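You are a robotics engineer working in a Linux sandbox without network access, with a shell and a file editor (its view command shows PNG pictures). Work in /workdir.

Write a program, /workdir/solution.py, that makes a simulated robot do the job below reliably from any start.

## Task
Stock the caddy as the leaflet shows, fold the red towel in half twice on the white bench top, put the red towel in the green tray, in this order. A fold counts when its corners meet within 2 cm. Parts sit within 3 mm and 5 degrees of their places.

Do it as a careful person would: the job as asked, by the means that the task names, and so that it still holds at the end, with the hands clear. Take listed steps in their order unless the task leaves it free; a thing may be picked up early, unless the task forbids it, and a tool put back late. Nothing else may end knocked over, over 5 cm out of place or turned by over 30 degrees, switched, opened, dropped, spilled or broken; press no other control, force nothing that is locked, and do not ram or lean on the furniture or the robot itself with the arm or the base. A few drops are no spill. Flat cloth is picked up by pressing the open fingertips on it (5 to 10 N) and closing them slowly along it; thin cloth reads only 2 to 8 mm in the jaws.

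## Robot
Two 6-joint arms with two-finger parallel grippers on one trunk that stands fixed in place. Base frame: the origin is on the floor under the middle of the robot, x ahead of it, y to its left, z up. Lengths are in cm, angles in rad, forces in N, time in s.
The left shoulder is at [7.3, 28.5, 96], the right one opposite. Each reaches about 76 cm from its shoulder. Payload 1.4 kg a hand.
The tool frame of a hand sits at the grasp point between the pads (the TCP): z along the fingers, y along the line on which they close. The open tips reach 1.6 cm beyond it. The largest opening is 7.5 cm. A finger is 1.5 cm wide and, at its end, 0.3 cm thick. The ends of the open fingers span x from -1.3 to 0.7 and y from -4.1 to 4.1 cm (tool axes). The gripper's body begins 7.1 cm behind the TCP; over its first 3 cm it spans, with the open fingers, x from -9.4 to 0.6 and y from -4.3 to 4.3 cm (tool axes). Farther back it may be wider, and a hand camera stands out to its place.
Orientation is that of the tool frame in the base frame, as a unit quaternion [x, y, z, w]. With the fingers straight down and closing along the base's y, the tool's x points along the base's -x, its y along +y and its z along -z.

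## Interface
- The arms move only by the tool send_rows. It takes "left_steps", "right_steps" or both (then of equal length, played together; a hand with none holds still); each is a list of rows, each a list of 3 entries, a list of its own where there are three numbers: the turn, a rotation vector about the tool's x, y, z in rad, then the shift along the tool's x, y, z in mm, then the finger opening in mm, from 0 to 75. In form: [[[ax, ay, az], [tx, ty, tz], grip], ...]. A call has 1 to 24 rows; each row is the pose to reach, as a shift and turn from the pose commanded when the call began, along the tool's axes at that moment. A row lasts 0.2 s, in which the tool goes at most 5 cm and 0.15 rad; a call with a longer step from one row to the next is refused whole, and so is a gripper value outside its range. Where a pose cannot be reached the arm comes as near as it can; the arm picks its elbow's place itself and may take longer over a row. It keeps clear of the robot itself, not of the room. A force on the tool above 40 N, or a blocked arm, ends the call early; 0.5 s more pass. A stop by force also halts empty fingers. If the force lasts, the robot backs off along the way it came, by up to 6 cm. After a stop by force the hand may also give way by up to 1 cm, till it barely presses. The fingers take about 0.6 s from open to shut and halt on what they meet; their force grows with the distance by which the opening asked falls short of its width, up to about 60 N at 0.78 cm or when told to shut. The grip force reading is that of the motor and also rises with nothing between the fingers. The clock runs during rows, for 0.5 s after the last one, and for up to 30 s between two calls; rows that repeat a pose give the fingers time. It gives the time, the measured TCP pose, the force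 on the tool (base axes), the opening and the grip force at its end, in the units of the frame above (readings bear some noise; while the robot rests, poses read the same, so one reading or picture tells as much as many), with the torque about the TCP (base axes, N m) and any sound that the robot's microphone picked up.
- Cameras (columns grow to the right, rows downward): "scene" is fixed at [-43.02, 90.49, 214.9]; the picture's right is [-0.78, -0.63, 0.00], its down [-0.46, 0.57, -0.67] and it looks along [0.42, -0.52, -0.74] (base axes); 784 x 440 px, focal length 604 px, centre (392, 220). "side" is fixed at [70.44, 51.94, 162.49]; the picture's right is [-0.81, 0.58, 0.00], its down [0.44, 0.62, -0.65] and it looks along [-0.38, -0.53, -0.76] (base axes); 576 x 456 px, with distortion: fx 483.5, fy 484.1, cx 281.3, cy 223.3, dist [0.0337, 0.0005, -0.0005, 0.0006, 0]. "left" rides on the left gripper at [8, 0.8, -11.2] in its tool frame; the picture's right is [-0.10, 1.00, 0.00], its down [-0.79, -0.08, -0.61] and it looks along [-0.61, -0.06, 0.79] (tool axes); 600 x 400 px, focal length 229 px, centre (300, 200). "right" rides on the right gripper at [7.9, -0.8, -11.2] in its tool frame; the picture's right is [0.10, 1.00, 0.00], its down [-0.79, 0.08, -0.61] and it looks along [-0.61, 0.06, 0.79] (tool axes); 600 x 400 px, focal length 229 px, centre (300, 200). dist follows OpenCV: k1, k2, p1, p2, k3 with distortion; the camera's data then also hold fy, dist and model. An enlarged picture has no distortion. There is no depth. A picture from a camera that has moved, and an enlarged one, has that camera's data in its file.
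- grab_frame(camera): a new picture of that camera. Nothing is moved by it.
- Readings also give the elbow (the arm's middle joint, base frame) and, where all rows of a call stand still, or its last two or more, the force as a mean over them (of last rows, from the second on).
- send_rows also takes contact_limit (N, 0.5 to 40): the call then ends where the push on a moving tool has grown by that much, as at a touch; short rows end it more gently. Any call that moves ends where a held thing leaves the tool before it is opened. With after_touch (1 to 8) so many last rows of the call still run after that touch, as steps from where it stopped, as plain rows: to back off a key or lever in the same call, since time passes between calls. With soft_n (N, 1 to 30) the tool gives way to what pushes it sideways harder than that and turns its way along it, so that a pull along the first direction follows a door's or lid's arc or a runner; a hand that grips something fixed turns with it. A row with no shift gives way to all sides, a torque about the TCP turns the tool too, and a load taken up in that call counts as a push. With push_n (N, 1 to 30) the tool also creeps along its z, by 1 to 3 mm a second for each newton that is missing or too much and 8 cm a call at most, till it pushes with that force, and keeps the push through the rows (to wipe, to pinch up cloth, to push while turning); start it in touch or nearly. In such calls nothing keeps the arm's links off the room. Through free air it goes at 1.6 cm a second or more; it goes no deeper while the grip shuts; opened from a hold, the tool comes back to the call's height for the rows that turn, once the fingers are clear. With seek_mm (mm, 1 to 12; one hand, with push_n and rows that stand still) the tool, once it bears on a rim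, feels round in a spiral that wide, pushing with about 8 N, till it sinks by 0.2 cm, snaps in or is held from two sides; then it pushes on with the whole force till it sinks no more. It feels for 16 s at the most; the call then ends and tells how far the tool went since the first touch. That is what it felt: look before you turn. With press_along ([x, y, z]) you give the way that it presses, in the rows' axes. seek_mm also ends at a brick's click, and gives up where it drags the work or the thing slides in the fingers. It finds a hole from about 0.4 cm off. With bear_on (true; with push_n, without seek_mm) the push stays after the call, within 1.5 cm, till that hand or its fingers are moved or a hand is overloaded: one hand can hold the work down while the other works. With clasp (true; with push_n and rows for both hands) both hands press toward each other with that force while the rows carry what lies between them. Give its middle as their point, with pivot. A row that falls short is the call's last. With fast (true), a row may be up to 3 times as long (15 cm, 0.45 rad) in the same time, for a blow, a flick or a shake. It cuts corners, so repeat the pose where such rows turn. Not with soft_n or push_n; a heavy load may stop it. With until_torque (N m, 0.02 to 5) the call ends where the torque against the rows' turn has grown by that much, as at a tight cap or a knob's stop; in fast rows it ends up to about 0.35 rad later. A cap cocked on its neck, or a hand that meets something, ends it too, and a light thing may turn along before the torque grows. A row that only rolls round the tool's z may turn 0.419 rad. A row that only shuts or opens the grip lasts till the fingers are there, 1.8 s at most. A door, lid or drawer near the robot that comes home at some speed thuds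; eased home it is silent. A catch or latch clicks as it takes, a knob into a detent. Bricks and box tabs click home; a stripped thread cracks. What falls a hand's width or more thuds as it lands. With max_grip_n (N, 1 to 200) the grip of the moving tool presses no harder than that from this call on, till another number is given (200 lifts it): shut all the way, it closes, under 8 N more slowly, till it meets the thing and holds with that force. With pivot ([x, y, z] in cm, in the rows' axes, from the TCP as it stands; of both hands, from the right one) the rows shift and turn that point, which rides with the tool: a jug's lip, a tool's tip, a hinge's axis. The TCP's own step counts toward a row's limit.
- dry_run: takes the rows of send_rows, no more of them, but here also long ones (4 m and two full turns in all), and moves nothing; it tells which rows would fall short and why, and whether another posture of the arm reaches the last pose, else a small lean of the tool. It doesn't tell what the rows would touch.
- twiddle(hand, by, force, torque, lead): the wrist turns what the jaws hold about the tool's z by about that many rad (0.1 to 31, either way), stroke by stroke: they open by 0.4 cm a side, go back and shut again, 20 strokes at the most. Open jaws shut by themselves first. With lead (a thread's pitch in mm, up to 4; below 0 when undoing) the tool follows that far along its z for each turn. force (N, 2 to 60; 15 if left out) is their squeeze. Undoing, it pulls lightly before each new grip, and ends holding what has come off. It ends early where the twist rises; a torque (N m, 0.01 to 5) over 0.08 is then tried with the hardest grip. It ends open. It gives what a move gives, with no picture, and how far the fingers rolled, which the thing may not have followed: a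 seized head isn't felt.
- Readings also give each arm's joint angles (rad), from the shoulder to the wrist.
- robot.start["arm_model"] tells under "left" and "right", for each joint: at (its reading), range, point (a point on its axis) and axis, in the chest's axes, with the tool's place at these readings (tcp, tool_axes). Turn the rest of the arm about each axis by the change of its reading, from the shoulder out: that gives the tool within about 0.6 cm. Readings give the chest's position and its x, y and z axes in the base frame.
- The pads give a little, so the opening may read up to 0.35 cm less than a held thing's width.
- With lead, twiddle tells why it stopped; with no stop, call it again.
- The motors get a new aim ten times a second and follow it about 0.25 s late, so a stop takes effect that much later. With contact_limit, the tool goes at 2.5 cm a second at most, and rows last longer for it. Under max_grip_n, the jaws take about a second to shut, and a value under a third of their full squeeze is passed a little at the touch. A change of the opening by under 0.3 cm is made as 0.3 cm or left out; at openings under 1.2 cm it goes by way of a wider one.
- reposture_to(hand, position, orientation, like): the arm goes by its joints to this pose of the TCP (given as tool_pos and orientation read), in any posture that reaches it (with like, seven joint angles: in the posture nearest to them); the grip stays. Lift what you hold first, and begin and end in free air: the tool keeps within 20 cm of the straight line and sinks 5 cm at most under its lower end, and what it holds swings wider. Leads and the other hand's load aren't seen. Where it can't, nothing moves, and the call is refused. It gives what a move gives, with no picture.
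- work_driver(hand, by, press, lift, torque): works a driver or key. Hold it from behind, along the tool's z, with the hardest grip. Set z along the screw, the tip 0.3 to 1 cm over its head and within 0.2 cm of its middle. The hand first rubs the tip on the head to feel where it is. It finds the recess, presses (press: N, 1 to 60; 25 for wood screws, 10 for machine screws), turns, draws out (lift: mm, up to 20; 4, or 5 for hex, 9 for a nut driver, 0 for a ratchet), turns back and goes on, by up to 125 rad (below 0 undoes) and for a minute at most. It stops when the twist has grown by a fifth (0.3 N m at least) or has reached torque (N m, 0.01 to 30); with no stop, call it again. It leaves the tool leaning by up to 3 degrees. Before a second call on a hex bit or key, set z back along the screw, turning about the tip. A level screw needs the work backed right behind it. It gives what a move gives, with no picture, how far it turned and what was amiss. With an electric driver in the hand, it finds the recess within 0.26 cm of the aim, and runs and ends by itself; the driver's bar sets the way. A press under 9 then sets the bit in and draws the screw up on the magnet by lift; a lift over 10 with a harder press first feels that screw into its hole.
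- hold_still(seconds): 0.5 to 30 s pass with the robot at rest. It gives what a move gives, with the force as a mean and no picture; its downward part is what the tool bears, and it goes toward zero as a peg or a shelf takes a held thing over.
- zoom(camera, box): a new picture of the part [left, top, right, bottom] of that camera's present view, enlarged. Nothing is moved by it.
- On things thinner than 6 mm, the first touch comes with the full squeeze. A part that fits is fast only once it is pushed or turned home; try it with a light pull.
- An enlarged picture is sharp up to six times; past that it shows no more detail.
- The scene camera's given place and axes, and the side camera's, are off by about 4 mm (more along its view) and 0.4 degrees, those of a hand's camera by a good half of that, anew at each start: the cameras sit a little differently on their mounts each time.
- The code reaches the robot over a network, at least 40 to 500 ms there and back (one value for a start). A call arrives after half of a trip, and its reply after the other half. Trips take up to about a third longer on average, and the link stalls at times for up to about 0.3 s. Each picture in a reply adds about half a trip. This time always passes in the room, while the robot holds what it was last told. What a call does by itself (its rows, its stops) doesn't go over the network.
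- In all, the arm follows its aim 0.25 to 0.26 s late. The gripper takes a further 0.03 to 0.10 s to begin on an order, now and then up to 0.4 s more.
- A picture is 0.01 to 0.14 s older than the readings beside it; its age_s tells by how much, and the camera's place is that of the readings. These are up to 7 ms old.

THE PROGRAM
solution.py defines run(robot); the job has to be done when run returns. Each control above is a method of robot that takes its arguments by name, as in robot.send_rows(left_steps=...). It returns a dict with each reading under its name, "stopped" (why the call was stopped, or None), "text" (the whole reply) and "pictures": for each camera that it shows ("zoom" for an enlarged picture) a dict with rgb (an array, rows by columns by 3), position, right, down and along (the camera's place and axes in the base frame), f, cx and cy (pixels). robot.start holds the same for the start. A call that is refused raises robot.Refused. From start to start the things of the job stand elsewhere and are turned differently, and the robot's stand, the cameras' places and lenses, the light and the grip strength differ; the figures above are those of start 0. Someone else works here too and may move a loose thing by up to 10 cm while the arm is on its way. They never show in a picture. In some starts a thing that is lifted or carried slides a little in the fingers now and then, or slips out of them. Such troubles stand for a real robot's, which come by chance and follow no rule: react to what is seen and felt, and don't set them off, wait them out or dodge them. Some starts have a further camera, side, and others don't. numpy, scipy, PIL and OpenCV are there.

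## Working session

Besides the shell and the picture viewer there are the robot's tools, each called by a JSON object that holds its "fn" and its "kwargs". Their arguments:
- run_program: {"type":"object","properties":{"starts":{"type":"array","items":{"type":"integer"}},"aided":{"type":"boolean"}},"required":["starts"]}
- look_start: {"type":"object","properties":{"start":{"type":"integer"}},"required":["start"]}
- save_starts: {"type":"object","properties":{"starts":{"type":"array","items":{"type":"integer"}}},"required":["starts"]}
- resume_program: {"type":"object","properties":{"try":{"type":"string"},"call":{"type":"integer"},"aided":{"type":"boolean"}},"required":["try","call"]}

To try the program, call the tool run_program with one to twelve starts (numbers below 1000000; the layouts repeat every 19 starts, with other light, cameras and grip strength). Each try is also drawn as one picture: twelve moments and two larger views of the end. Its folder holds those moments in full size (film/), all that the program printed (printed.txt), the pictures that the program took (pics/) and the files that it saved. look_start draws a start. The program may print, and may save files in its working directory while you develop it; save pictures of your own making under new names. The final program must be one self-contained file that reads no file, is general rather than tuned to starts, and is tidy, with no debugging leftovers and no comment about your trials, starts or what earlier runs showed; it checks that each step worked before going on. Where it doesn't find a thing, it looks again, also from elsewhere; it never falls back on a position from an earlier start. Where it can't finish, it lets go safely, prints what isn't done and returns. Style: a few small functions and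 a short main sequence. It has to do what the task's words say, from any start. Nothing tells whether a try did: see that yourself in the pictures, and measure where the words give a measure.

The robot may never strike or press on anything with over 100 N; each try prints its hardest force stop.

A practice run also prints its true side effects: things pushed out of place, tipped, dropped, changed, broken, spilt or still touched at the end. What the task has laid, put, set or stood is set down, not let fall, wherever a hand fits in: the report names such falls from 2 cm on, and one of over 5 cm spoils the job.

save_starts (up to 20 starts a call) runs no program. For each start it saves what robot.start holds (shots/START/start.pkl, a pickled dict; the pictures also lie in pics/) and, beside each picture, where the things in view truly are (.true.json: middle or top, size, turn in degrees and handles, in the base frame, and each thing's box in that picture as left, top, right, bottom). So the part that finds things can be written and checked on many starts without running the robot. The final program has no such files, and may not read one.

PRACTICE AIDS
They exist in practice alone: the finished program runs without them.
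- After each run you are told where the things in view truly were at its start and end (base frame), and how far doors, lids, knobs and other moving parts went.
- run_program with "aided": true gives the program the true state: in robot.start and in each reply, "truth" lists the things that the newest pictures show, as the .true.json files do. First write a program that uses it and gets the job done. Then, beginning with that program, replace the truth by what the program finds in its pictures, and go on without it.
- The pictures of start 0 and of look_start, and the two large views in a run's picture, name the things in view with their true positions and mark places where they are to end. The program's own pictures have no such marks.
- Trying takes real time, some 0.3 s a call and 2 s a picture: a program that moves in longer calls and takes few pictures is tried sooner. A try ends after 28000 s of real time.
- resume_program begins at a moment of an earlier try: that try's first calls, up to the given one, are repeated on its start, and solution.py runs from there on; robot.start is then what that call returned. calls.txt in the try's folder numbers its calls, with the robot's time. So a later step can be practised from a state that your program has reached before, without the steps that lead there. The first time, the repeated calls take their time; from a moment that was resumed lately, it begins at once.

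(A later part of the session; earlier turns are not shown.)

```bash
cd /workdir; cat src/d_items.py src/e_survey.py src/f_plan.py
```

```text
# ---------------------------------------------------------------- the things to stock

# Round things as cylinders from the label up, each (radius, bottom, top, coloured, rounding of the top edge).
# A wax block as half its thickness, half its length and its height.
ZINC = [(1.3, 1.35, 3.5, True, 0), (1.27, 4.7, 7.1, True, 0.2)]
STACKS = {"spray": [(1.75, 1.95, 7.4, True, 0), (1.085, 8.74, 10.9, False, 0.24)],
          "lotion": [(2.25, 2.44, 8.6, True, 0), (1.28, 10.22, 12.0, False, 0.24)],
          "horn": [(2.0, 1.74, 6.3, True, 0), (0.76, 7.6, 9.1, False, 0), (1.78, 12.48, 12.5, True, 0.02)],
          "yellow": ZINC, "blue": ZINC, "green": ZINC, "pink": ZINC}
WAX, WAX_BAND, WAX_ROUND = (1.11, 4.1, 5.5), 2.37, 0.42
GRIP_HEIGHT = {"spray": 6.6, "lotion": 7.7, "horn": 6.1, "grey": 4.9, "teal": 4.9,
               "yellow": 6.0, "blue": 6.0, "green": 6.0, "pink": 6.0}


def thickness(name):
    return 2 * (STACKS[name][0][0] if name in STACKS else WAX[0])


def height(name):
    return STACKS[name][-1][2] if name in STACKS else WAX[2]


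def gap(points, T, half, radius, top):
    """How far points are from an upright box with rounded edges."""
    p = apply(inv(T), points)
    flat = abs(p[..., :2]) - half
    both = np.stack([norm(np.maximum(flat, 0), axis=-1) + np.minimum(flat.max(-1), 0) - radius, p[..., 2] - top], -1)
    return norm(np.maximum(both, 0), axis=-1) + np.minimum(both.max(-1), 0)


def solids(name, T):
    if name in STACKS:
        return [(T, (0, 0), radius, min(top + 0.9, height(name))) for radius, _, top, *_ in STACKS[name]]
    return [(T, WAX[:2], 0, WAX[2])]


def round_outline(name, eye):
    """The edges of a round thing that are seen from a place in its frame."""
    parts = []
    for radius, bottom, top, coloured, rounding in STACKS[name]:
        colour, flank = name if coloured else None, np.degrees(np.arccos(min(radius / norm(eye[:2]), 1)))
        levels = np.linspace(bottom, top - rounding, 8 if parts else 16)
        N = np.repeat(np.c_[ray(heading(eye) + np.array([-flank, flank])), [0, 0]], len(levels), 0)
        sides = colour, segments(radius * N + np.tile(levels, 2)[:, None] * UP, UP), N
        N = np.c_[ray(heading(eye) + np.linspace(-0.85, 0.85, 20) * flank), np.zeros(20)]
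        hem = None if parts else name, segments(radius * N + bottom * UP, np.cross(N, UP)), np.tile(-UP, (20, 1))
        parts += [hem] if top - bottom < 1 else [sides] if parts and coloured else [sides, hem]
    N = np.c_[ray(heading(eye) + np.linspace(110, 250, 20)), np.zeros(20)]
    core = (radius - rounding) * N + (top - rounding) * UP
    return parts + [(colour, *rounded_edge(core, np.cross(N, UP), N + UP, rounding, eye))]


def rounded_edge(core, along, outward, rounding, eye):
    """The outline of an edge that is rounded about a line of points, and its normals."""
    N = unit(np.cross(along, core - eye))
    N *= np.sign((N * outward).sum(-1, keepdims=True))
    return segments(core + rounding * N, along), N


def wax_outline(name, eye):
    """The same for a wax block: its outline, and the borders of its band on the faces in sight."""
    axes, centre = np.eye(3), UP * WAX[2] / 2
    half = np.array(WAX) - centre
    faces = [(k, s) for k in range(3) for s in (-1, 1)]
    seen = [(k, s) for k, s in faces if s * (eye - centre)[k] > half[k] - WAX_ROUND]
    parts = []
    for k, s in seen:
        for j, t in [(j, t) for j, t in faces if j != k and (j, t) not in seen]:
            i, outward = 3 - j - k, s * axes[k] + t * axes[j]
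            run = np.linspace(-1, 1, int(5 * half[i]) + 2) * (half[i] - WAX_ROUND)
            core = centre + (half - WAX_ROUND) * outward + run[:, None] * axes[i]
            P, N = rounded_edge(core, axes[i], outward, WAX_ROUND, eye)
            banded = abs(core[:, 1]) < WAX_BAND
            parts += [(colour, P[which], N[which]) for colour, which in ((name, banded), (None, ~banded)) if which.any()]
        for t in (-1, 1) if k != 1 and s * (eye - centre)[k] > half[k] + 2 else ():
            run = np.linspace(-1, 1, 10)[:, None] * (half[2 - k] - WAX_ROUND) * axes[2 - k]
            border = centre + s * half * axes[k] + t * WAX_BAND * axes[1] + run
            parts.append((name, segments(border, axes[2 - k]), np.tile(t * axes[1], (10, 1))))
    return parts


def item_outline(name, T=np.eye(4)):
    """The outline of a thing that has the pose T in the frame to be fitted."""
    def outline(eye):
        parts = (round_outline if name in STACKS else wax_outline)(name, apply(inv(T), eye))
        return [(colour, apply(T, P), N @ T[:3, :3].T) for colour, P, N in parts]
    return outline


def hull(name, T, margin=0.0, bottom=0.0):
    """Points round a thing, from some height up."""
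    if name not in STACKS:
        x, y = np.add(WAX[:2], margin)
        return apply(T, grid([-x, x], [-y, y], [bottom, WAX[2] + margin]).reshape(-1, 3))
    rings = [(STACKS[name][0][0], bottom)] + [(radius, min(top + 0.9, height(name))) for radius, _, top, *_ in STACKS[name]]
    return apply(T, [(*(radius + margin) * d, z) for radius, z in rings for d in ray(np.arange(0, 360, 20))])


def round_evidence(view, name, feet, yaw):
    """How much a round thing seems to stand at each place, and how much of it is in sight there."""
    radius, bottom, top, *_ = STACKS[name][0]
    top = height(name) if STACKS[name] is ZINC else top
    toward = unit((view.T[:3, 3] - feet) * [1, 1, 0])
    aside = np.cross(UP, toward)

    def look(spots):
        uv = view.project(np.stack([feet + a * toward + b * aside + z * UP for a, b, z in spots], 1))
        return view.sample(view.like(name), uv).mean(1), view.clear(uv).mean(1)

    levels = np.linspace(bottom + 0.5, top - 0.3, 5)
    inner, seen = look([(a * radius, b * radius, z) for a, b in ((1, 0), (0.5, 0.7), (0.5, -0.7)) for z in levels])
    flanks, _ = look([(0, b * (radius + 0.7), z) for b in (-1, 1) for z in levels])
    ends, _ = look([(radius + 0.5, 0, 0), (-STACKS[name][-1][0] - 0.5, 0, height(name) + 0.5)])
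    return inner - 0.8 * flanks - 0.4 * ends, seen


def wax_evidence(view, name, feet, yaw):
    """The same for a wax block: a coloured band between two pale ends."""
    R = standing((0, 0), yaw)[:3, :3]
    face = np.sign((view.T[:3, 3] - feet) @ R[:, 0])[:, None] * R[:, 0]

    def look(image, ys):
        spots = [feet + face * x + y * R[:, 1] + z * UP for y in ys for x, z in ((-0.5, 5.5), (0.5, 5.5), (1.1, 4.7))]
        uv = view.project(np.stack(spots, 1))
        return view.sample(image, uv).mean(1), view.clear(uv).mean(1)

    band, seen = look(view.like(name), (-1.6, 0, 1.6))
    dark, _ = look(view.light, (-1.6, 0, 1.6))
    pale = np.minimum(*[look(view.like("pale"), (s * 2.9, s * 3.5))[0] for s in (-1, 1)])
    light = np.minimum(*[look(view.light, (s * 2.9, s * 3.5))[0] for s in (-1, 1)])
    return np.sqrt(band) * pale * np.clip((light - dark) / 0.45, 0, 1), seen


def candidates(views, name, places, count):
    """The poses among the places, well apart, at which the views show most of a thing's colours."""
    feet = np.c_[places, np.full(len(places), BENCH)]
    middle = feet + UP * 5
    feet = feet[sum(view.sample(view.like(name), view.project(middle[:, None]))[:, 0] for view in views) > 0.15]
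    if not len(feet):
        return []
    yaws, scores = [0] if name in STACKS else range(0, 180, 10), []
    for yaw in yaws:
        found = np.array([(round_evidence if name in STACKS else wax_evidence)(view, name, feet, yaw) for view in views])
        weight = np.clip(found[:, 1] * 2.5 - 1.5, 0, 1)
        scores.append((found[:, 0] * weight).sum(0) / (weight.sum(0) + 0.5))
    scores, poses = np.array(scores), []
    while len(poses) < count and scores.max() > 0.1:
        k, i = np.unravel_index(scores.argmax(), scores.shape)
        poses.append(standing(feet[i], yaws[k]))
        scores[:, norm(feet - feet[i], axis=1) < (1.3 if name in STACKS else 1.8)] = 0
    return poses


def fit_standing(view, name, T):
    """Fit a thing that stands near a pose. Returns its pose and the share of its edges that fit."""
    spread = [0.006, 0.006, 0 if name in STACKS else 0.15, 1.0, 1.0, 0.15]
    x, _, share = fit_outline(view, item_outline(name), T, np.diag(np.square(spread)), 0.7)
    F = nudged(T, x)
    middle = apply(F, UP * GRIP_HEIGHT[name])
    return standing(middle, heading(F[:, 0])), share


def in_sight(view, name, T):
    return view.clear(view.project(hull(name, T))).mean() > 0.75


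def search_item(views, name, places, count=16):
    """The pose among the places at which a thing's edges fit the views best, and how well they do."""
    best = 0.0, None
    for T in candidates(views, name, places, count):
        fits = [fit_standing(view, name, T) for view in views if in_sight(view, name, T)]
        for F, _ in fits:
            alike = [(G, share) for G, share in fits if norm(G[:2, 3] - F[:2, 3]) < 0.8]
            score = sum(share for _, share in alike) / (0.5 + 0.5 * len(fits))
            best = max(best, (score, max(alike, key=lambda fit: fit[1])[0]), key=lambda option: option[0])
        if best[0] > 0.9:
            break
    return best[::-1]


# ---------------------------------------------------------------- looking about

TRAVEL = 98.0


def bearing(hand, place):
    return heading(np.subtract(place[:2], FOOT[hand][:2, 3]))


def viewpoint(hand, target, turn, tilt, z):
    """A tool pose at height z whose camera has the target ahead of the fingers, turned and tilted as near as can be."""
    for aside in [*np.linspace(turn, 0, 5), *SIDE[hand] * np.array([20, -20, 40, -40, 60, -60])]:
        for more in range(tilt, tilt + 35 if aside else 70, 4):
            yaw = bearing(hand, target) + aside
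            T = tool((0, 0, z), yaw, more)
            eye = apply(T, (8, 0, -11.2))
            ahead = (eye[2] - target[2]) * np.tan(np.radians(more + 13))
            T = shifted(T, [*(target[:2] - ahead * ray(yaw) - eye[:2]), 0])
            if reachable(hand, T):
                return T
    raise Failed(f"the {hand} hand finds no place from which to see {np.round(target)}")


def rise(rig, hands):
    """Go straight up, clear of everything."""
    low = {hand: rig.at(hand) for hand in hands if rig.at(hand)[2, 3] < TRAVEL - 2.5}
    return low and rig.move({hand: [raised(T, min(T[2, 3] + up, TRAVEL)) for up in (3, 7, 30)] for hand, T in low.items()}, 15)


def travel(rig, goals):
    """Go over everything to these poses; hands that are in each other's way draw back and go one by one."""
    stopped = rise(rig, goals) or rig.move({hand: [T] for hand, T in goals.items()}, 22, by_joints=True)
    if stopped and len(goals) > 1:
        for hand in goals:
            travel(rig, {hand: parked(hand)})
        return any([travel(rig, {hand: T}) for hand, T in goals.items()])
    return stopped


def parked(hand):
    return tool((24, 40 * SIDE[hand], 102), 25 * SIDE[hand], 15)


def seat(rig, name, z=-POCKET_DEPTH):
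    """The pose of a thing in its pocket, or with its foot at some other height over the rim."""
    return rig.caddy() @ pose((*POCKETS[name][:2], z))


def caddy_bounds(rig, scale=1.0):
    return apply(rig.caddy(), scale * grid([-9.5, 9.5], [-11, 11], [0]).reshape(-1, 3))


def find_caddy(rig, filled=()):
    """Search the bench for the caddy: with the cameras as they stand, then from other places."""
    for place in (None, (50, -35), (50, 0), (65, -45), (38, -30)):
        if place:
            target = np.array([*place, BENCH])
            travel(rig, {"left": parked("left"), "right": viewpoint("right", target, 0, 15, 101)})
        for camera in [camera for camera in ("scene", "side", "right") if camera in rig.lenses]:
            view = rig.look(camera)
            for yaws in (range(-24, 25, 6), range(30, 331, 6)):
                T, score = search_caddy(view, filled, (52, -12), 42, yaws)
                if score > 0.45:
                    return rig.reset("caddy", [*T[:2, 3], heading(T[:, 0])])
    raise Failed("the caddy is not to be seen")


def hide_stock(rig, view, filled):
    for name in filled:
        view.hide(hull(name, seat(rig, name), 0.2, POCKET_DEPTH))


def learn_from_caddy(rig, camera, filled=(), scale=1.0):
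    """Find the caddy in a new picture, whose camera may look some degrees too high or low, and learn from it."""
    view = rig.look(camera, caddy_bounds(rig, scale))
    eye, best = view.T, (-1.0, None)
    for nod in np.radians([0, 2.5, -2.5, 5, -5, 7.5, -7.5]):
        view.T = eye @ pose(turn=(nod, 0, 0))
        T, score = search_caddy(view, filled, rig.caddy()[:2, 3], 8, heading(rig.caddy()[:, 0]) + np.arange(-10.5, 11, 1.5))
        best = max(best, (score, eye @ inv(view.T) @ T), key=lambda option: option[0])
        if score > 0.6:
            break
    view.T = rig.caddy() @ inv(best[1]) @ eye
    hide_stock(rig, view, filled)
    return best[0] > 0.3 and rig.learn(view, best[1]) > 0.3


def calibrate(rig):
    """Look at the caddy from several sides with each hand, to learn where the hands and cameras truly are."""
    views = {"right": [(0, 22, 97), (50, 18, 95), (15, 40, 95), (-35, 25, 96), (65, 30, 97)],
             "left": [(0, 40, 100), (-28, 45, 97), (-15, 30, 103)]}
    for hand, other in (("right", "left"), ("left", "right")):
        learnt = 0
        for turn, tilt, z in views[hand] + [(turn + 10, tilt, z + 4) for turn, tilt, z in views[hand]]:
            if learnt < len(views[hand]):
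                travel(rig, {hand: viewpoint(hand, rig.caddy()[:3, 3], turn, tilt, z), other: parked(other)})
                learnt += learn_from_caddy(rig, hand, scale=1.0 if learnt else 1.7)
        if not learnt:
            raise Failed(f"the {hand} hand's camera does not find the caddy")
    travel(rig, {hand: parked(hand) for hand in SIDE})
    for camera in set(rig.lenses) - set(SIDE):
        learn_from_caddy(rig, camera)


def survey(rig, names):
    """Where these things stand on the bench: seen from before the caddy, and from elsewhere if need be."""
    places = grid(np.arange(16, 74, 0.5), np.arange(-72, 12, 0.5), [BENCH]).reshape(-1, 3)
    places = places[gap(places, rig.caddy(), CADDY[:2], 0, 0) > 0.5, :2]
    views, found = [], {}
    for spots in ([(-20, 19), (-21, 1), (-20, -16)], [(-7, -20), (-14, -6), (-6, 22)], [(-26, -12), (-26, 14), (-12, 32)]):
        for spot in spots:
            target = np.r_[np.maximum(rig.caddy()[:2, 3] + spot, [24, -60]), BENCH]
            travel(rig, {"right": viewpoint("right", target, -0.6 * bearing("right", target), 8, 100)})
            views.append(rig.look("right"))
        for name in sorted(names, key=lambda name: name == "grey"):
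            if found.get(name, (None, 0))[1] < 0.8:
                T, score = found[name] = search_item(views, name, places)
                places = places[norm(places - T[:2, 3], axis=1) > 3.5] if score >= 0.8 else places
        if min(score for _, score in found.values()) >= 0.8:
            break
    return {name: T for name, (T, score) in found.items() if score > 0.55}


# ---------------------------------------------------------------- planning a grasp

PLATE = (pose((4, 0, 0)), (12, 45), 0, 86.0)
POST = {hand: (FOOT[hand], (0, 0), 7.0, 5.0) for hand in SIDE}


def clearance(rig, T, opening, things):
    """How near the right hand comes to the things, the caddy, the robot's plate and the room behind and beside them."""
    points, caddy = apply(T, hand_points("right", opening)), rig.caddy()
    boxes = [solid for name, at in things.items() for solid in solids(name, at)]
    boxes += [PLATE, POST["right"], (caddy, CADDY[:2], 0, 0)]
    wrist = apply(T, np.negative(TCP))
    arm = np.r_[points, [wrist + [*(12 * ray(bearing("right", wrist))), 0] @ np.diag([T[2, 2] ** 2] * 3)]]
    behind = caddy[0, 3] + 12 + 0.5 * (arm[:, 2] - BENCH) - arm[:, 0]
    beside = arm[:, 1] - (caddy[1, 3] - 33)
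    return min(behind.min(), beside.min(), *(gap(points, *box).min() for box in boxes))


def merit(rig, T, opening, things):
    """How good a tool pose is: clear of things first, with an easy wrist second."""
    q = joints("right", T)
    return min(clearance(rig, T, opening, things), 1.5) - 0.06 * q[5] ** 2 - 0.1 * (q[4] - np.pi / 2) ** 2


def best_pose(rig, name, at, hold, opening, things, rise=0.0):
    """The best tool pose for a thing that is at a pose and is held so; a round thing may be turned any way."""
    best = -np.inf, None
    for turn in range(0, 360, 10 if name in STACKS else 180):
        upright = at @ pose(turn=UP * np.radians(turn)) @ hold
        try:
            above = within_reach("right", shifted(upright, UP * rise), 0 if name in STACKS else 20, at[:3, 3], [0])
            T = within_reach("right", shifted(above, -UP * rise), 0 if name in STACKS else 6, at[:3, 3], [0])
        except Failed:
            continue
        score = merit(rig, T, opening, things) - 0.05 * angle_between(T, upright)
        best = max(best, (score, T), key=lambda option: option[0])
    return best


def grip_on(name, tilt):
    """The tool's pose in a thing's frame. A tall thing is held short, clear of the palm, and lower by a well tilted hand."""
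    tall = height(name) > 10
    return tool((0, 0, GRIP_HEIGHT[name] - tall * (tilt > 40)), 90, tilt) @ pose((0, 0, -0.6 * tall))


def plan_grasp(rig, name, things):
    """The tool pose at which to take a thing so that it can also be put in its pocket."""
    others = {other: at for other, at in things.items() if other != name}
    best = -np.inf, None
    for tilt in range(0, 57, 7):
        hold = grip_on(name, tilt)
        take, T = best_pose(rig, name, things[name], hold, thickness(name) + 1.8, others, 3)
        put, _ = best_pose(rig, name, seat(rig, name), hold, thickness(name) + 0.8, others, 5)
        score = min(take, put) + 0.3 * max(take, put) - 0.01 * abs(tilt - (21 if name in STACKS else 10))
        best = max(best, (score, T), key=lambda option: option[0])
    if best[0] < -1.0:
        raise Failed(f"the hand has no room to take the {name} thing")
    return best[1]
```

```bash
cd /workdir; cat src/g_stock.py src/h_patch.py
```

```text
# ---------------------------------------------------------------- stocking the caddy

ASIDES = (None, 0, 0.25, -0.25, None, 0)


class Held:
    """A thing in the right hand. Its pose in the tool's frame is followed by its label, should it slide or swing."""

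    def __init__(self, rig, name, at):
        self.rig, self.name, self.width, self.stood = rig, name, rig.width("right"), at
        T = inv(rig.at("right")) @ at
        axis, grip = T[:3, 2 if name in STACKS else 0], apply(T, UP * GRIP_HEIGHT[name])
        squared = unit(axis * ([1, 0, 1] if name in STACKS else [0, 1, 0]))
        self.pose = self.first = shifted(turned(T, np.cross(axis, squared), grip), (0, -grip[1], 0))
        if name in STACKS:
            self.before = rig.look("right", hull(name, self.at(), 1.0))
            radius, _, top, *_ = STACKS[name][0]
            facing = heading(apply(inv(self.at()), self.before.T[:3, 3]))
            z, angle = np.moveaxis(grid(np.arange(0.3, top, 0.1), facing + np.linspace(-55, 55, 24)), -1, 0)
            self.label = apply(self.first, np.dstack([radius * ray(angle), z]))

    def at(self):
        return self.rig.at("right") @ self.pose

    def pattern(self, view, slip, blur):
        uv = view.project(apply(view.T @ inv(self.rig.mounts["right"]) @ slip, self.label))
        patch = view.sample(view.tones, uv)
        fine = cv2.GaussianBlur(patch, (0, 0), blur) - cv2.GaussianBlur(patch, (0, 0), 3 * blur + 3)
        return unit((np.tanh(6 * fine) * view.clear(uv)[..., None]).ravel())

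    def slip(self, view):
        """How the label has moved in the tool's frame since the thing was gripped."""
        down = -self.first[:3, 2]
        ways = np.array([down, np.cross([0, 1, 0], down), [0, 1, 0]])
        before = {blur: self.pattern(self.before, np.eye(4), blur) for blur in (2.0, 0.8)}

        def moved(x):
            return pose(x[1:] @ ways, (0, x[0], 0))

        def cost(x, blur):
            return 0.02 * np.log1p(np.sum((x / [0.1, 0.6, 0.3, 0.1]) ** 2)) - before[blur] @ self.pattern(view, moved(x), blur)

        coarse = sorted(grid(np.arange(-0.45, 0.46, 0.05), np.arange(-0.6, 3, 0.2), [0], [0]).reshape(-1, 4), key=lambda x: cost(x, 2.0))
        simplex = np.r_[np.zeros((1, 4)), np.diag([0.03, 0.1, 0.1, 0.05])]
        best = min((optimize.minimize(cost, x, 0.8, "Nelder-Mead", options={"initial_simplex": x + simplex, "xatol": 0.004})
                    for x in [np.zeros(4)] + coarse[:5]), key=lambda result: result.fun)
        return moved(best.x * (best.fun < -0.4))

    def measure(self, view):
        """Find it in a picture; if the fingers are at another width, it has slid until its neck or cap caught."""
        guesses = [self.slip(view) @ self.first if self.name in STACKS else self.first]
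        if abs(self.rig.width("right") - self.width) > 0.25:
            guesses += [self.first @ pose((0, 0, -down)) for down in np.arange(1, 7, 0.4)]
        prior = np.diag(np.square([0.015, 0.025, 0.015, 0.25, 0.2, 0.25]))
        fits = [fit_outline(view, item_outline(self.name, guess), self.rig.at("right"), prior, 0.4) for guess in guesses]
        guess, (x, _, share) = max(zip(guesses, fits), key=lambda option: option[1][2])
        self.pose = pose(x[3:], x[:3]) @ guess if share > 0.35 else guesses[0]


def stands_near(view, name, T, span):
    """The pose of a thing if it stands within a span of this one, else None."""
    axis = np.arange(-span, span + 0.1, 0.4)
    fits = fit_standing(view, name, T), search_item([view], name, T[:2, 3] + grid(axis, axis).reshape(-1, 2), 3)
    found, score = max(fits, key=lambda fit: fit[1])
    return found if score > 0.5 else None


def look_again(rig, name, T):
    """Where a thing stands now, seen from a little farther off; None if it is not near its old pose."""
    travel(rig, {"right": viewpoint("right", T[:3, 3], 0, 12, TRAVEL)})
    return stands_near(rig.look("right", hull(name, T, 6)), name, T, 4)


def take(rig, name, things):
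    """Grip a thing where it stands. Returns it as held, or None if it was not there."""
    grasp = plan_grasp(rig, name, things)
    above = within_reach("right", raised(grasp, BENCH + height(name) + 3.5))
    rig.opening["right"] = thickness(name) + 1.8
    if travel(rig, {"right": within_reach("right", raised(above, TRAVEL))}) or rig.move({"right": [above]}):
        return None
    found = stands_near(rig.look("right", hull(name, things[name], 2.5)), name, things[name], 1.6)
    if found is None:
        found = look_again(rig, name, things[name])
        if found is None or norm((found - things[name])[:2, 3]) > 1.6:
            return None
        rig.move({"right": [within_reach("right", raised(above, TRAVEL))]}, by_joints=True)
    turn = 0 if name in STACKS else (heading(found[:, 0]) - heading(things[name][:, 0]) + 90) % 180 - 90
    grasp = shifted(turned(grasp, UP * np.radians(turn), things[name][:3, 3]), (found - things[name])[:3, 3])
    things[name] = found
    for z in (BENCH + height(name) + 2.2, grasp[2, 3] + 1, grasp[2, 3]):
        if rig.move({"right": [within_reach("right", raised(grasp, z))]}, 8):
            return None
    rig.grip(["right"], [0], max_grip_n=40)
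    if abs(rig.width("right") - thickness(name)) > 0.5:
        rig.grip(["right"], [thickness(name) + 1.8])
        return None
    return Held(rig, name, found)


def sight(rig, held, filled):
    """Look past the held thing at the caddy and measure both. Tells whether the caddy is where it was."""
    near = apply(seat(rig, held.name, 0), grid([-6, 6], [-6, 6], [0]).reshape(-1, 3))
    for nudge in (0.1, 0.3):
        view = rig.look("right", np.r_[hull(held.name, held.at(), 0.5), near])
        free = view.free.copy()
        view.hide(hull(held.name, held.at(), 0.3))
        hide_stock(rig, view, filled)
        if rig.learn(view, nudge=nudge) > 0.5:
            view.free = free
            held.measure(view)
            return True
    return False


def over_pocket(rig, held, aim, z):
    """The tool pose, turned about as the aim is, that has the held thing's foot at a height over its pocket's rim."""
    at = seat(rig, held.name, z)
    step = 1 if held.name in STACKS else 180
    options = [at @ pose(turn=UP * np.radians(turn)) @ inv(held.pose) for turn in range(0, 360, step)]
    T = max(options, key=lambda T: np.trace(T[:3, :3].T @ aim[:3, :3]))
    return within_reach("right", T, pivot=at[:3, 3])


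def foot(rig, held):
    return apply(inv(seat(rig, held.name, 0)) @ held.at(), (0, 0, 0))


def lower_in(rig, held, aim):
    """Lower the held thing by steps, straight into its pocket."""
    for z in (1.5, 0.9, 0.4, -0.3, -0.7):
        if rig.move({"right": [over_pocket(rig, held, aim, z)]}, 5) or foot(rig, held)[2] < -0.7:
            break


def tip_in(rig, held, aim, aside, others):
    """Dip the thing's near edge into the pocket, draw it back against the pocket's wall and stand it up there."""
    upright, radius = over_pocket(rig, held, aim, 0), POCKETS[held.name][2] or SLOT[1]
    across = unit(upright[:3, 1] * [1, 1, 0])
    ahead = np.cross(across, UP)
    edge = seat(rig, held.name, 0)[:3, 3] - radius * ahead

    def at(tip, far, side, z):
        return shifted(turned(upright, -tip * across, edge), far * ahead + (aside + side) * across + z * UP)

    tip = min(0.55 / radius, 0.32)
    while tip > 0.1 and (clearance(rig, at(tip, 0, 0, -0.5), held.width, others) < 0 or not reachable("right", at(tip, 0.5, 0, 1.5))):
        tip -= 0.03
    if not any(rig.move({"right": [at(tip, 0.5, 0, z)]}, 5) for z in (1.5, 0.7, 0.1)):
        slide = [at(tip, 0.5 - 1.3 * t, 0.3 * np.sin(4 * np.pi * t), -1.1) for t in np.linspace(0, 1, 13)]
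        rig.send({"right": [rig.at("right")] + slide + [at(tip * t, -0.2 - 0.6 * t, 0, -1.3) for t in np.linspace(1, 0, 9)]})


def push_home(rig, held):
    """Push the held thing to the pocket's floor if its foot has entered. Tells whether it is there."""
    left = foot(rig, held)[2] + POCKET_DEPTH
    if left < POCKET_DEPTH - 0.5:
        rig.send({"right": [rig.read("right"), shifted(rig.read("right"), -UP * (left + 0.1))]})
    return foot(rig, held)[2] < 0.9 - POCKET_DEPTH


def approach(rig, held, aim, filled):
    """Bring the held thing close over its pocket. Tells whether the caddy is where it was."""
    if norm(foot(rig, held)[:2]) > 2 or angle_between(rig.at("right"), aim) > 30:
        pocket = seat(rig, held.name, 0)[:3, 3]
        turn = np.clip(heading(-aim[:, 0]) - bearing("right", pocket), -35, 35)
        travel(rig, {"right": viewpoint("right", pocket - [3, 0, 0], turn, 18, TRAVEL + 2)})
        if not rig.holds("right") or not sight(rig, held, filled):
            return False
        travel(rig, {"right": within_reach("right", raised(over_pocket(rig, held, aim, 0), TRAVEL))})
    rig.move({"right": [over_pocket(rig, held, aim, 2.8)]}, 10)
    rig.move({"right": [over_pocket(rig, held, aim, 2.1)]}, 5)
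    return rig.holds("right") and sight(rig, held, filled)


def put_in(rig, held, things, filled):
    """Carry the held thing to its pocket and set it in. Tells whether it went in."""
    name = held.name
    others = {other: T for other, T in things.items() if other != name}
    aim = None
    for aside in ASIDES:
        if aim is None:
            _, aim = best_pose(rig, name, seat(rig, name), inv(held.pose), thickness(name) + 0.8, others, 5)
        if aim is None or not rig.holds("right"):
            return False
        if not approach(rig, held, aim, filled):
            if rig.holds("right"):
                refind_caddy(rig, things, filled)
            aim = None
            continue
        if aside is None:
            lower_in(rig, held, aim)
        else:
            tip_in(rig, held, aim, aside, others)
        if push_home(rig, held):
            rig.grip(["right"], [thickness(name) + 1.0] * 2)
            return True
        rig.shift(["right"], [UP * 4], 8)
    return False


def refind_caddy(rig, things, filled):
    travel(rig, {"right": parked("right")})
    find_caddy(rig, filled)
    for turn in (30, -20):
        travel(rig, {"right": viewpoint("right", rig.caddy()[:3, 3], turn, 20, 101)})
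        learn_from_caddy(rig, "right", filled)
    things.update({name: seat(rig, name) for name in filled})


def is_seated(rig, name):
    """Rise from a pocket and see, from there or from beside it, whether its thing stands in it."""
    T, prior = seat(rig, name), np.diag(np.square([0.05, 0.05, 0.02, 0.3, 0.3, 0.5]))
    rise(rig, ["right"])
    for turn in (None, 30, -30):
        if turn:
            travel(rig, {"right": viewpoint("right", T[:3, 3], turn, 20, TRAVEL + 2)})
        x, _, share = fit_outline(rig.look("right", hull(name, T, 2.0)), item_outline(name), T, prior, 0.5)
        if share > 0.35 and norm(x[3:]) < 0.8 and norm(x[:2]) < 0.12:
            return True
    return False


def put_back(rig, held):
    """Stand the held thing gently where it was taken."""
    T = held.stood @ inv(held.pose)
    travel(rig, {"right": within_reach("right", raised(T, TRAVEL))})
    for up, speed in ((3, 10), (-0.3, 3)):
        rig.move({"right": [within_reach("right", shifted(T, UP * up), pivot=held.stood[:3, 3])]}, speed)
    rig.grip(["right"], [thickness(held.name) + 1.8] * 2)


def stock(rig, name, things, filled):
    """One try at taking a thing to its pocket. Tells whether it now stands there."""
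    held = take(rig, name, things) if name in things else None
    if held is None:
        return False
    try:
        return put_in(rig, held, things, filled) and is_seated(rig, name)
    finally:
        if rig.holds("right"):
            put_back(rig, held)


def stock_caddy(rig, names=POCKETS):
    things, filled = survey(rig, list(POCKETS)), []
    for name in names:
        for _ in range(4):
            if stock(rig, name, things, filled):
                break
            rise(rig, ["right"])
            rig.opening["right"] = 7.5
            things = {**survey(rig, [other for other in POCKETS if other not in filled]),
                      **{other: things[other] for other in filled}}
        else:
            raise Failed(f"the {name} thing is not in its pocket")
        things[name] = seat(rig, name)
        filled.append(name)


# ---------------------------------------------------------------- seeing the towel and the tray

LONG, SHORT = 41.7, 29.2


class Patch:
    """The outline, on a level over the bench, of a large thing near a place that has a colour. Near views count most."""

    def __init__(self, views, colour, level, middle, span=36):
        axis, shares, weights = np.linspace(-span, span, 601), [], []
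        plan = grid(middle[0] + axis, middle[1] + axis, [BENCH + level])[:, :, 0]
        for view in views:
            uv = view.project(plan)
            shares.append(cv2.morphologyEx(view.sample(view.like(colour), uv), cv2.MORPH_CLOSE, np.ones((5, 5))))
            inside = np.clip(cv2.distanceTransform(np.uint8(view.clear(uv)), cv2.DIST_L2, 3) / 25 - 0.1, 0, 1)
            weights.append(inside ** 2 * (40 / norm(plan - view.T[:3, 3], axis=2)) ** 8)
        seen = np.sum(weights, 0)
        contours, _ = cv2.findContours(np.uint8(np.sum(np.multiply(shares, weights), 0) > 0.5 * seen), cv2.RETR_EXTERNAL, cv2.CHAIN_APPROX_NONE)
        j, i = max(contours, default=np.zeros((1, 1, 2), int),
                   key=lambda ring: cv2.contourArea(ring) / (25 - min(cv2.pointPolygonTest(ring, (300, 300), True), 0)))[:, 0].T
        self.outline = plan[i, j, :2].astype(np.float32)
        self.area = cv2.contourArea(self.outline)
        if self.area < 8:
            raise Failed(f"the {colour} is not to be seen")
        self.whole = not ndimage.maximum_filter(seen < 0.02, 9, mode="constant", cval=True)[i, j].any()
        middle, size, yaw = cv2.minAreaRect(self.outline)
        self.middle, self.size = np.array(middle), np.array(sorted(size))
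        self.yaw = (yaw + 90 * (size[1] > size[0]) + 90) % 180 - 90

    def measures(self, sides, slack):
        """Whether it is a rectangle with about these sides."""
        return bool((abs(self.size - sorted(sides)) < slack).all() and self.area > 0.86 * self.size.prod())

    def along(self, corner, way, distance):
        """The outline's point at a distance from a corner, most nearly in a direction."""
        off = self.outline - corner
        return self.outline[(unit(off) @ way - abs(norm(off, axis=1) - distance)).argmax()]

    def far_corner(self, side, ahead=1.0):
        """The corner away from the robot on the left or right, and the directions of its edges: back, and inward."""
        tip = self.outline[(self.outline @ (ahead, side)).argmax()]
        back, inward = (unit(self.along(tip, way, 11) - self.along(tip, way, 1.5)) for way in ((-1, 0), (0, -side)))
        return tip, back, inward

    def corners(self, ahead):
        """The far pair (ahead is 1) or the near pair (-1) of an open towel's corners, for each hand."""
        return {hand: self.outline[(self.outline @ (ahead, side)).argmax()] for hand, side in SIDE.items()}

    def near_corners(self):
        """The ends of the side that faces the robot, for each hand."""
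        ring = cv2.approxPolyDP(cv2.convexHull(self.outline), 0.5, True)[:, 0]
        k = (np.roll(ring, 1, 0) - ring)[:, 1].argmax()
        return {"left": ring[k - 1], "right": ring[k]}

    def other_corners(self):
        """The corners, other than the near pair, that are most likely the ends of a long side, for each hand."""
        ring = cv2.approxPolyDP(cv2.convexHull(self.outline[self.outline[:, 0] < 64]), 1.2, True)[:, 0]
        sharp = 1 + (unit(np.roll(ring, 1, 0) - ring) * unit(np.roll(ring, -1, 0) - ring)).sum(1)
        near = np.array(list(self.near_corners().values()))

        def promise(i, j):
            length, tried = norm(ring[i] - ring[j]), norm(ring[[i, j]] - near) < 5
            return length * (length < LONG + 2) - 30 * tried + 6 * min(sharp[i], sharp[j], 1) + np.random.normal(0, 1.5)

        pairs = [(i, j) for i in range(len(ring)) for j in range(len(ring)) if ring[i, 1] > ring[j, 1]]
        return dict(zip(SIDE, ring[list(max(pairs, key=lambda pair: promise(*pair)))]))


def bench_views(rig, hands):
    views = [rig.look(hand) for hand in hands]
    for view in views:
        hide_stock(rig, view, POCKETS)
    return views


def see_towel(rig, hand, level, middle):
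    return Patch(bench_views(rig, [hand]), "towel", level, middle)


def overlook(rig, middle, hands):
    """Bring the hands' cameras over a place and park the other hand."""
    targets = {hand: np.r_[middle + (-4, 11 * SIDE[hand] * (len(hands) - 1)), BENCH] for hand in hands}
    rig.opening.update(left=7.5, right=7.5)
    travel(rig, {hand: viewpoint(hand, targets[hand], -0.4 * bearing(hand, targets[hand]), 8, 103) if hand in hands
                 else parked(hand) for hand in SIDE})


def search(rig, colour, level, hands, places):
    """Look for a patch at these places in turn, and go on looking round it until all of it has been seen."""
    for middle in places:
        views = []
        try:
            for aside in ((0, 0), (6, 0), (-5, 0), (0, 7), (0, -7)):
                overlook(rig, np.clip(np.add(middle, aside), (28, -25), (62, 60)), hands)
                views += bench_views(rig, hands)
                patch = Patch(views, colour, level, middle)
                middle = patch.middle
                if patch.whole:
                    break
            if patch.area > 150:
                return patch
        except Failed:
            continue
    raise Failed(f"the {colour} is not to be seen")


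def find_towel(rig, middle):
    return search(rig, "towel", 0.5, SIDE, [middle, (35, 15), (55, -10), (55, 25)])


def find_tray(rig):
    return search(rig, "tray", 3.5, ["left"], [(45, 40), (35, 55), (58, 25), (35, 15)])


def bench_edge(rig, y):
    """How far ahead the bench begins: at a straight border with the bare top behind it, or else under the robot's plate."""
    overlook(rig, np.array([32, y]), SIDE)
    xs, borders = np.arange(20, 46, 0.2), []
    for view in map(rig.look, SIDE):
        uv = view.project(grid(xs, y + np.arange(-24, 25), [BENCH])[:, :, 0])
        tones, seen = view.sample(view.tones, uv), ndimage.minimum_filter1d(view.clear(uv), 13, 0)
        step = np.minimum(norm(ndimage.gaussian_filter1d(tones, 1.5, 0, order=1), axis=2), 0.04)
        borders.append(((step * seen)[:-6] * (norm(tones[6:], axis=2) < 0.4)).mean(1))
    border = np.max(borders, 0)
    return xs[border.argmax() * (border.max() > 0.012)]
```

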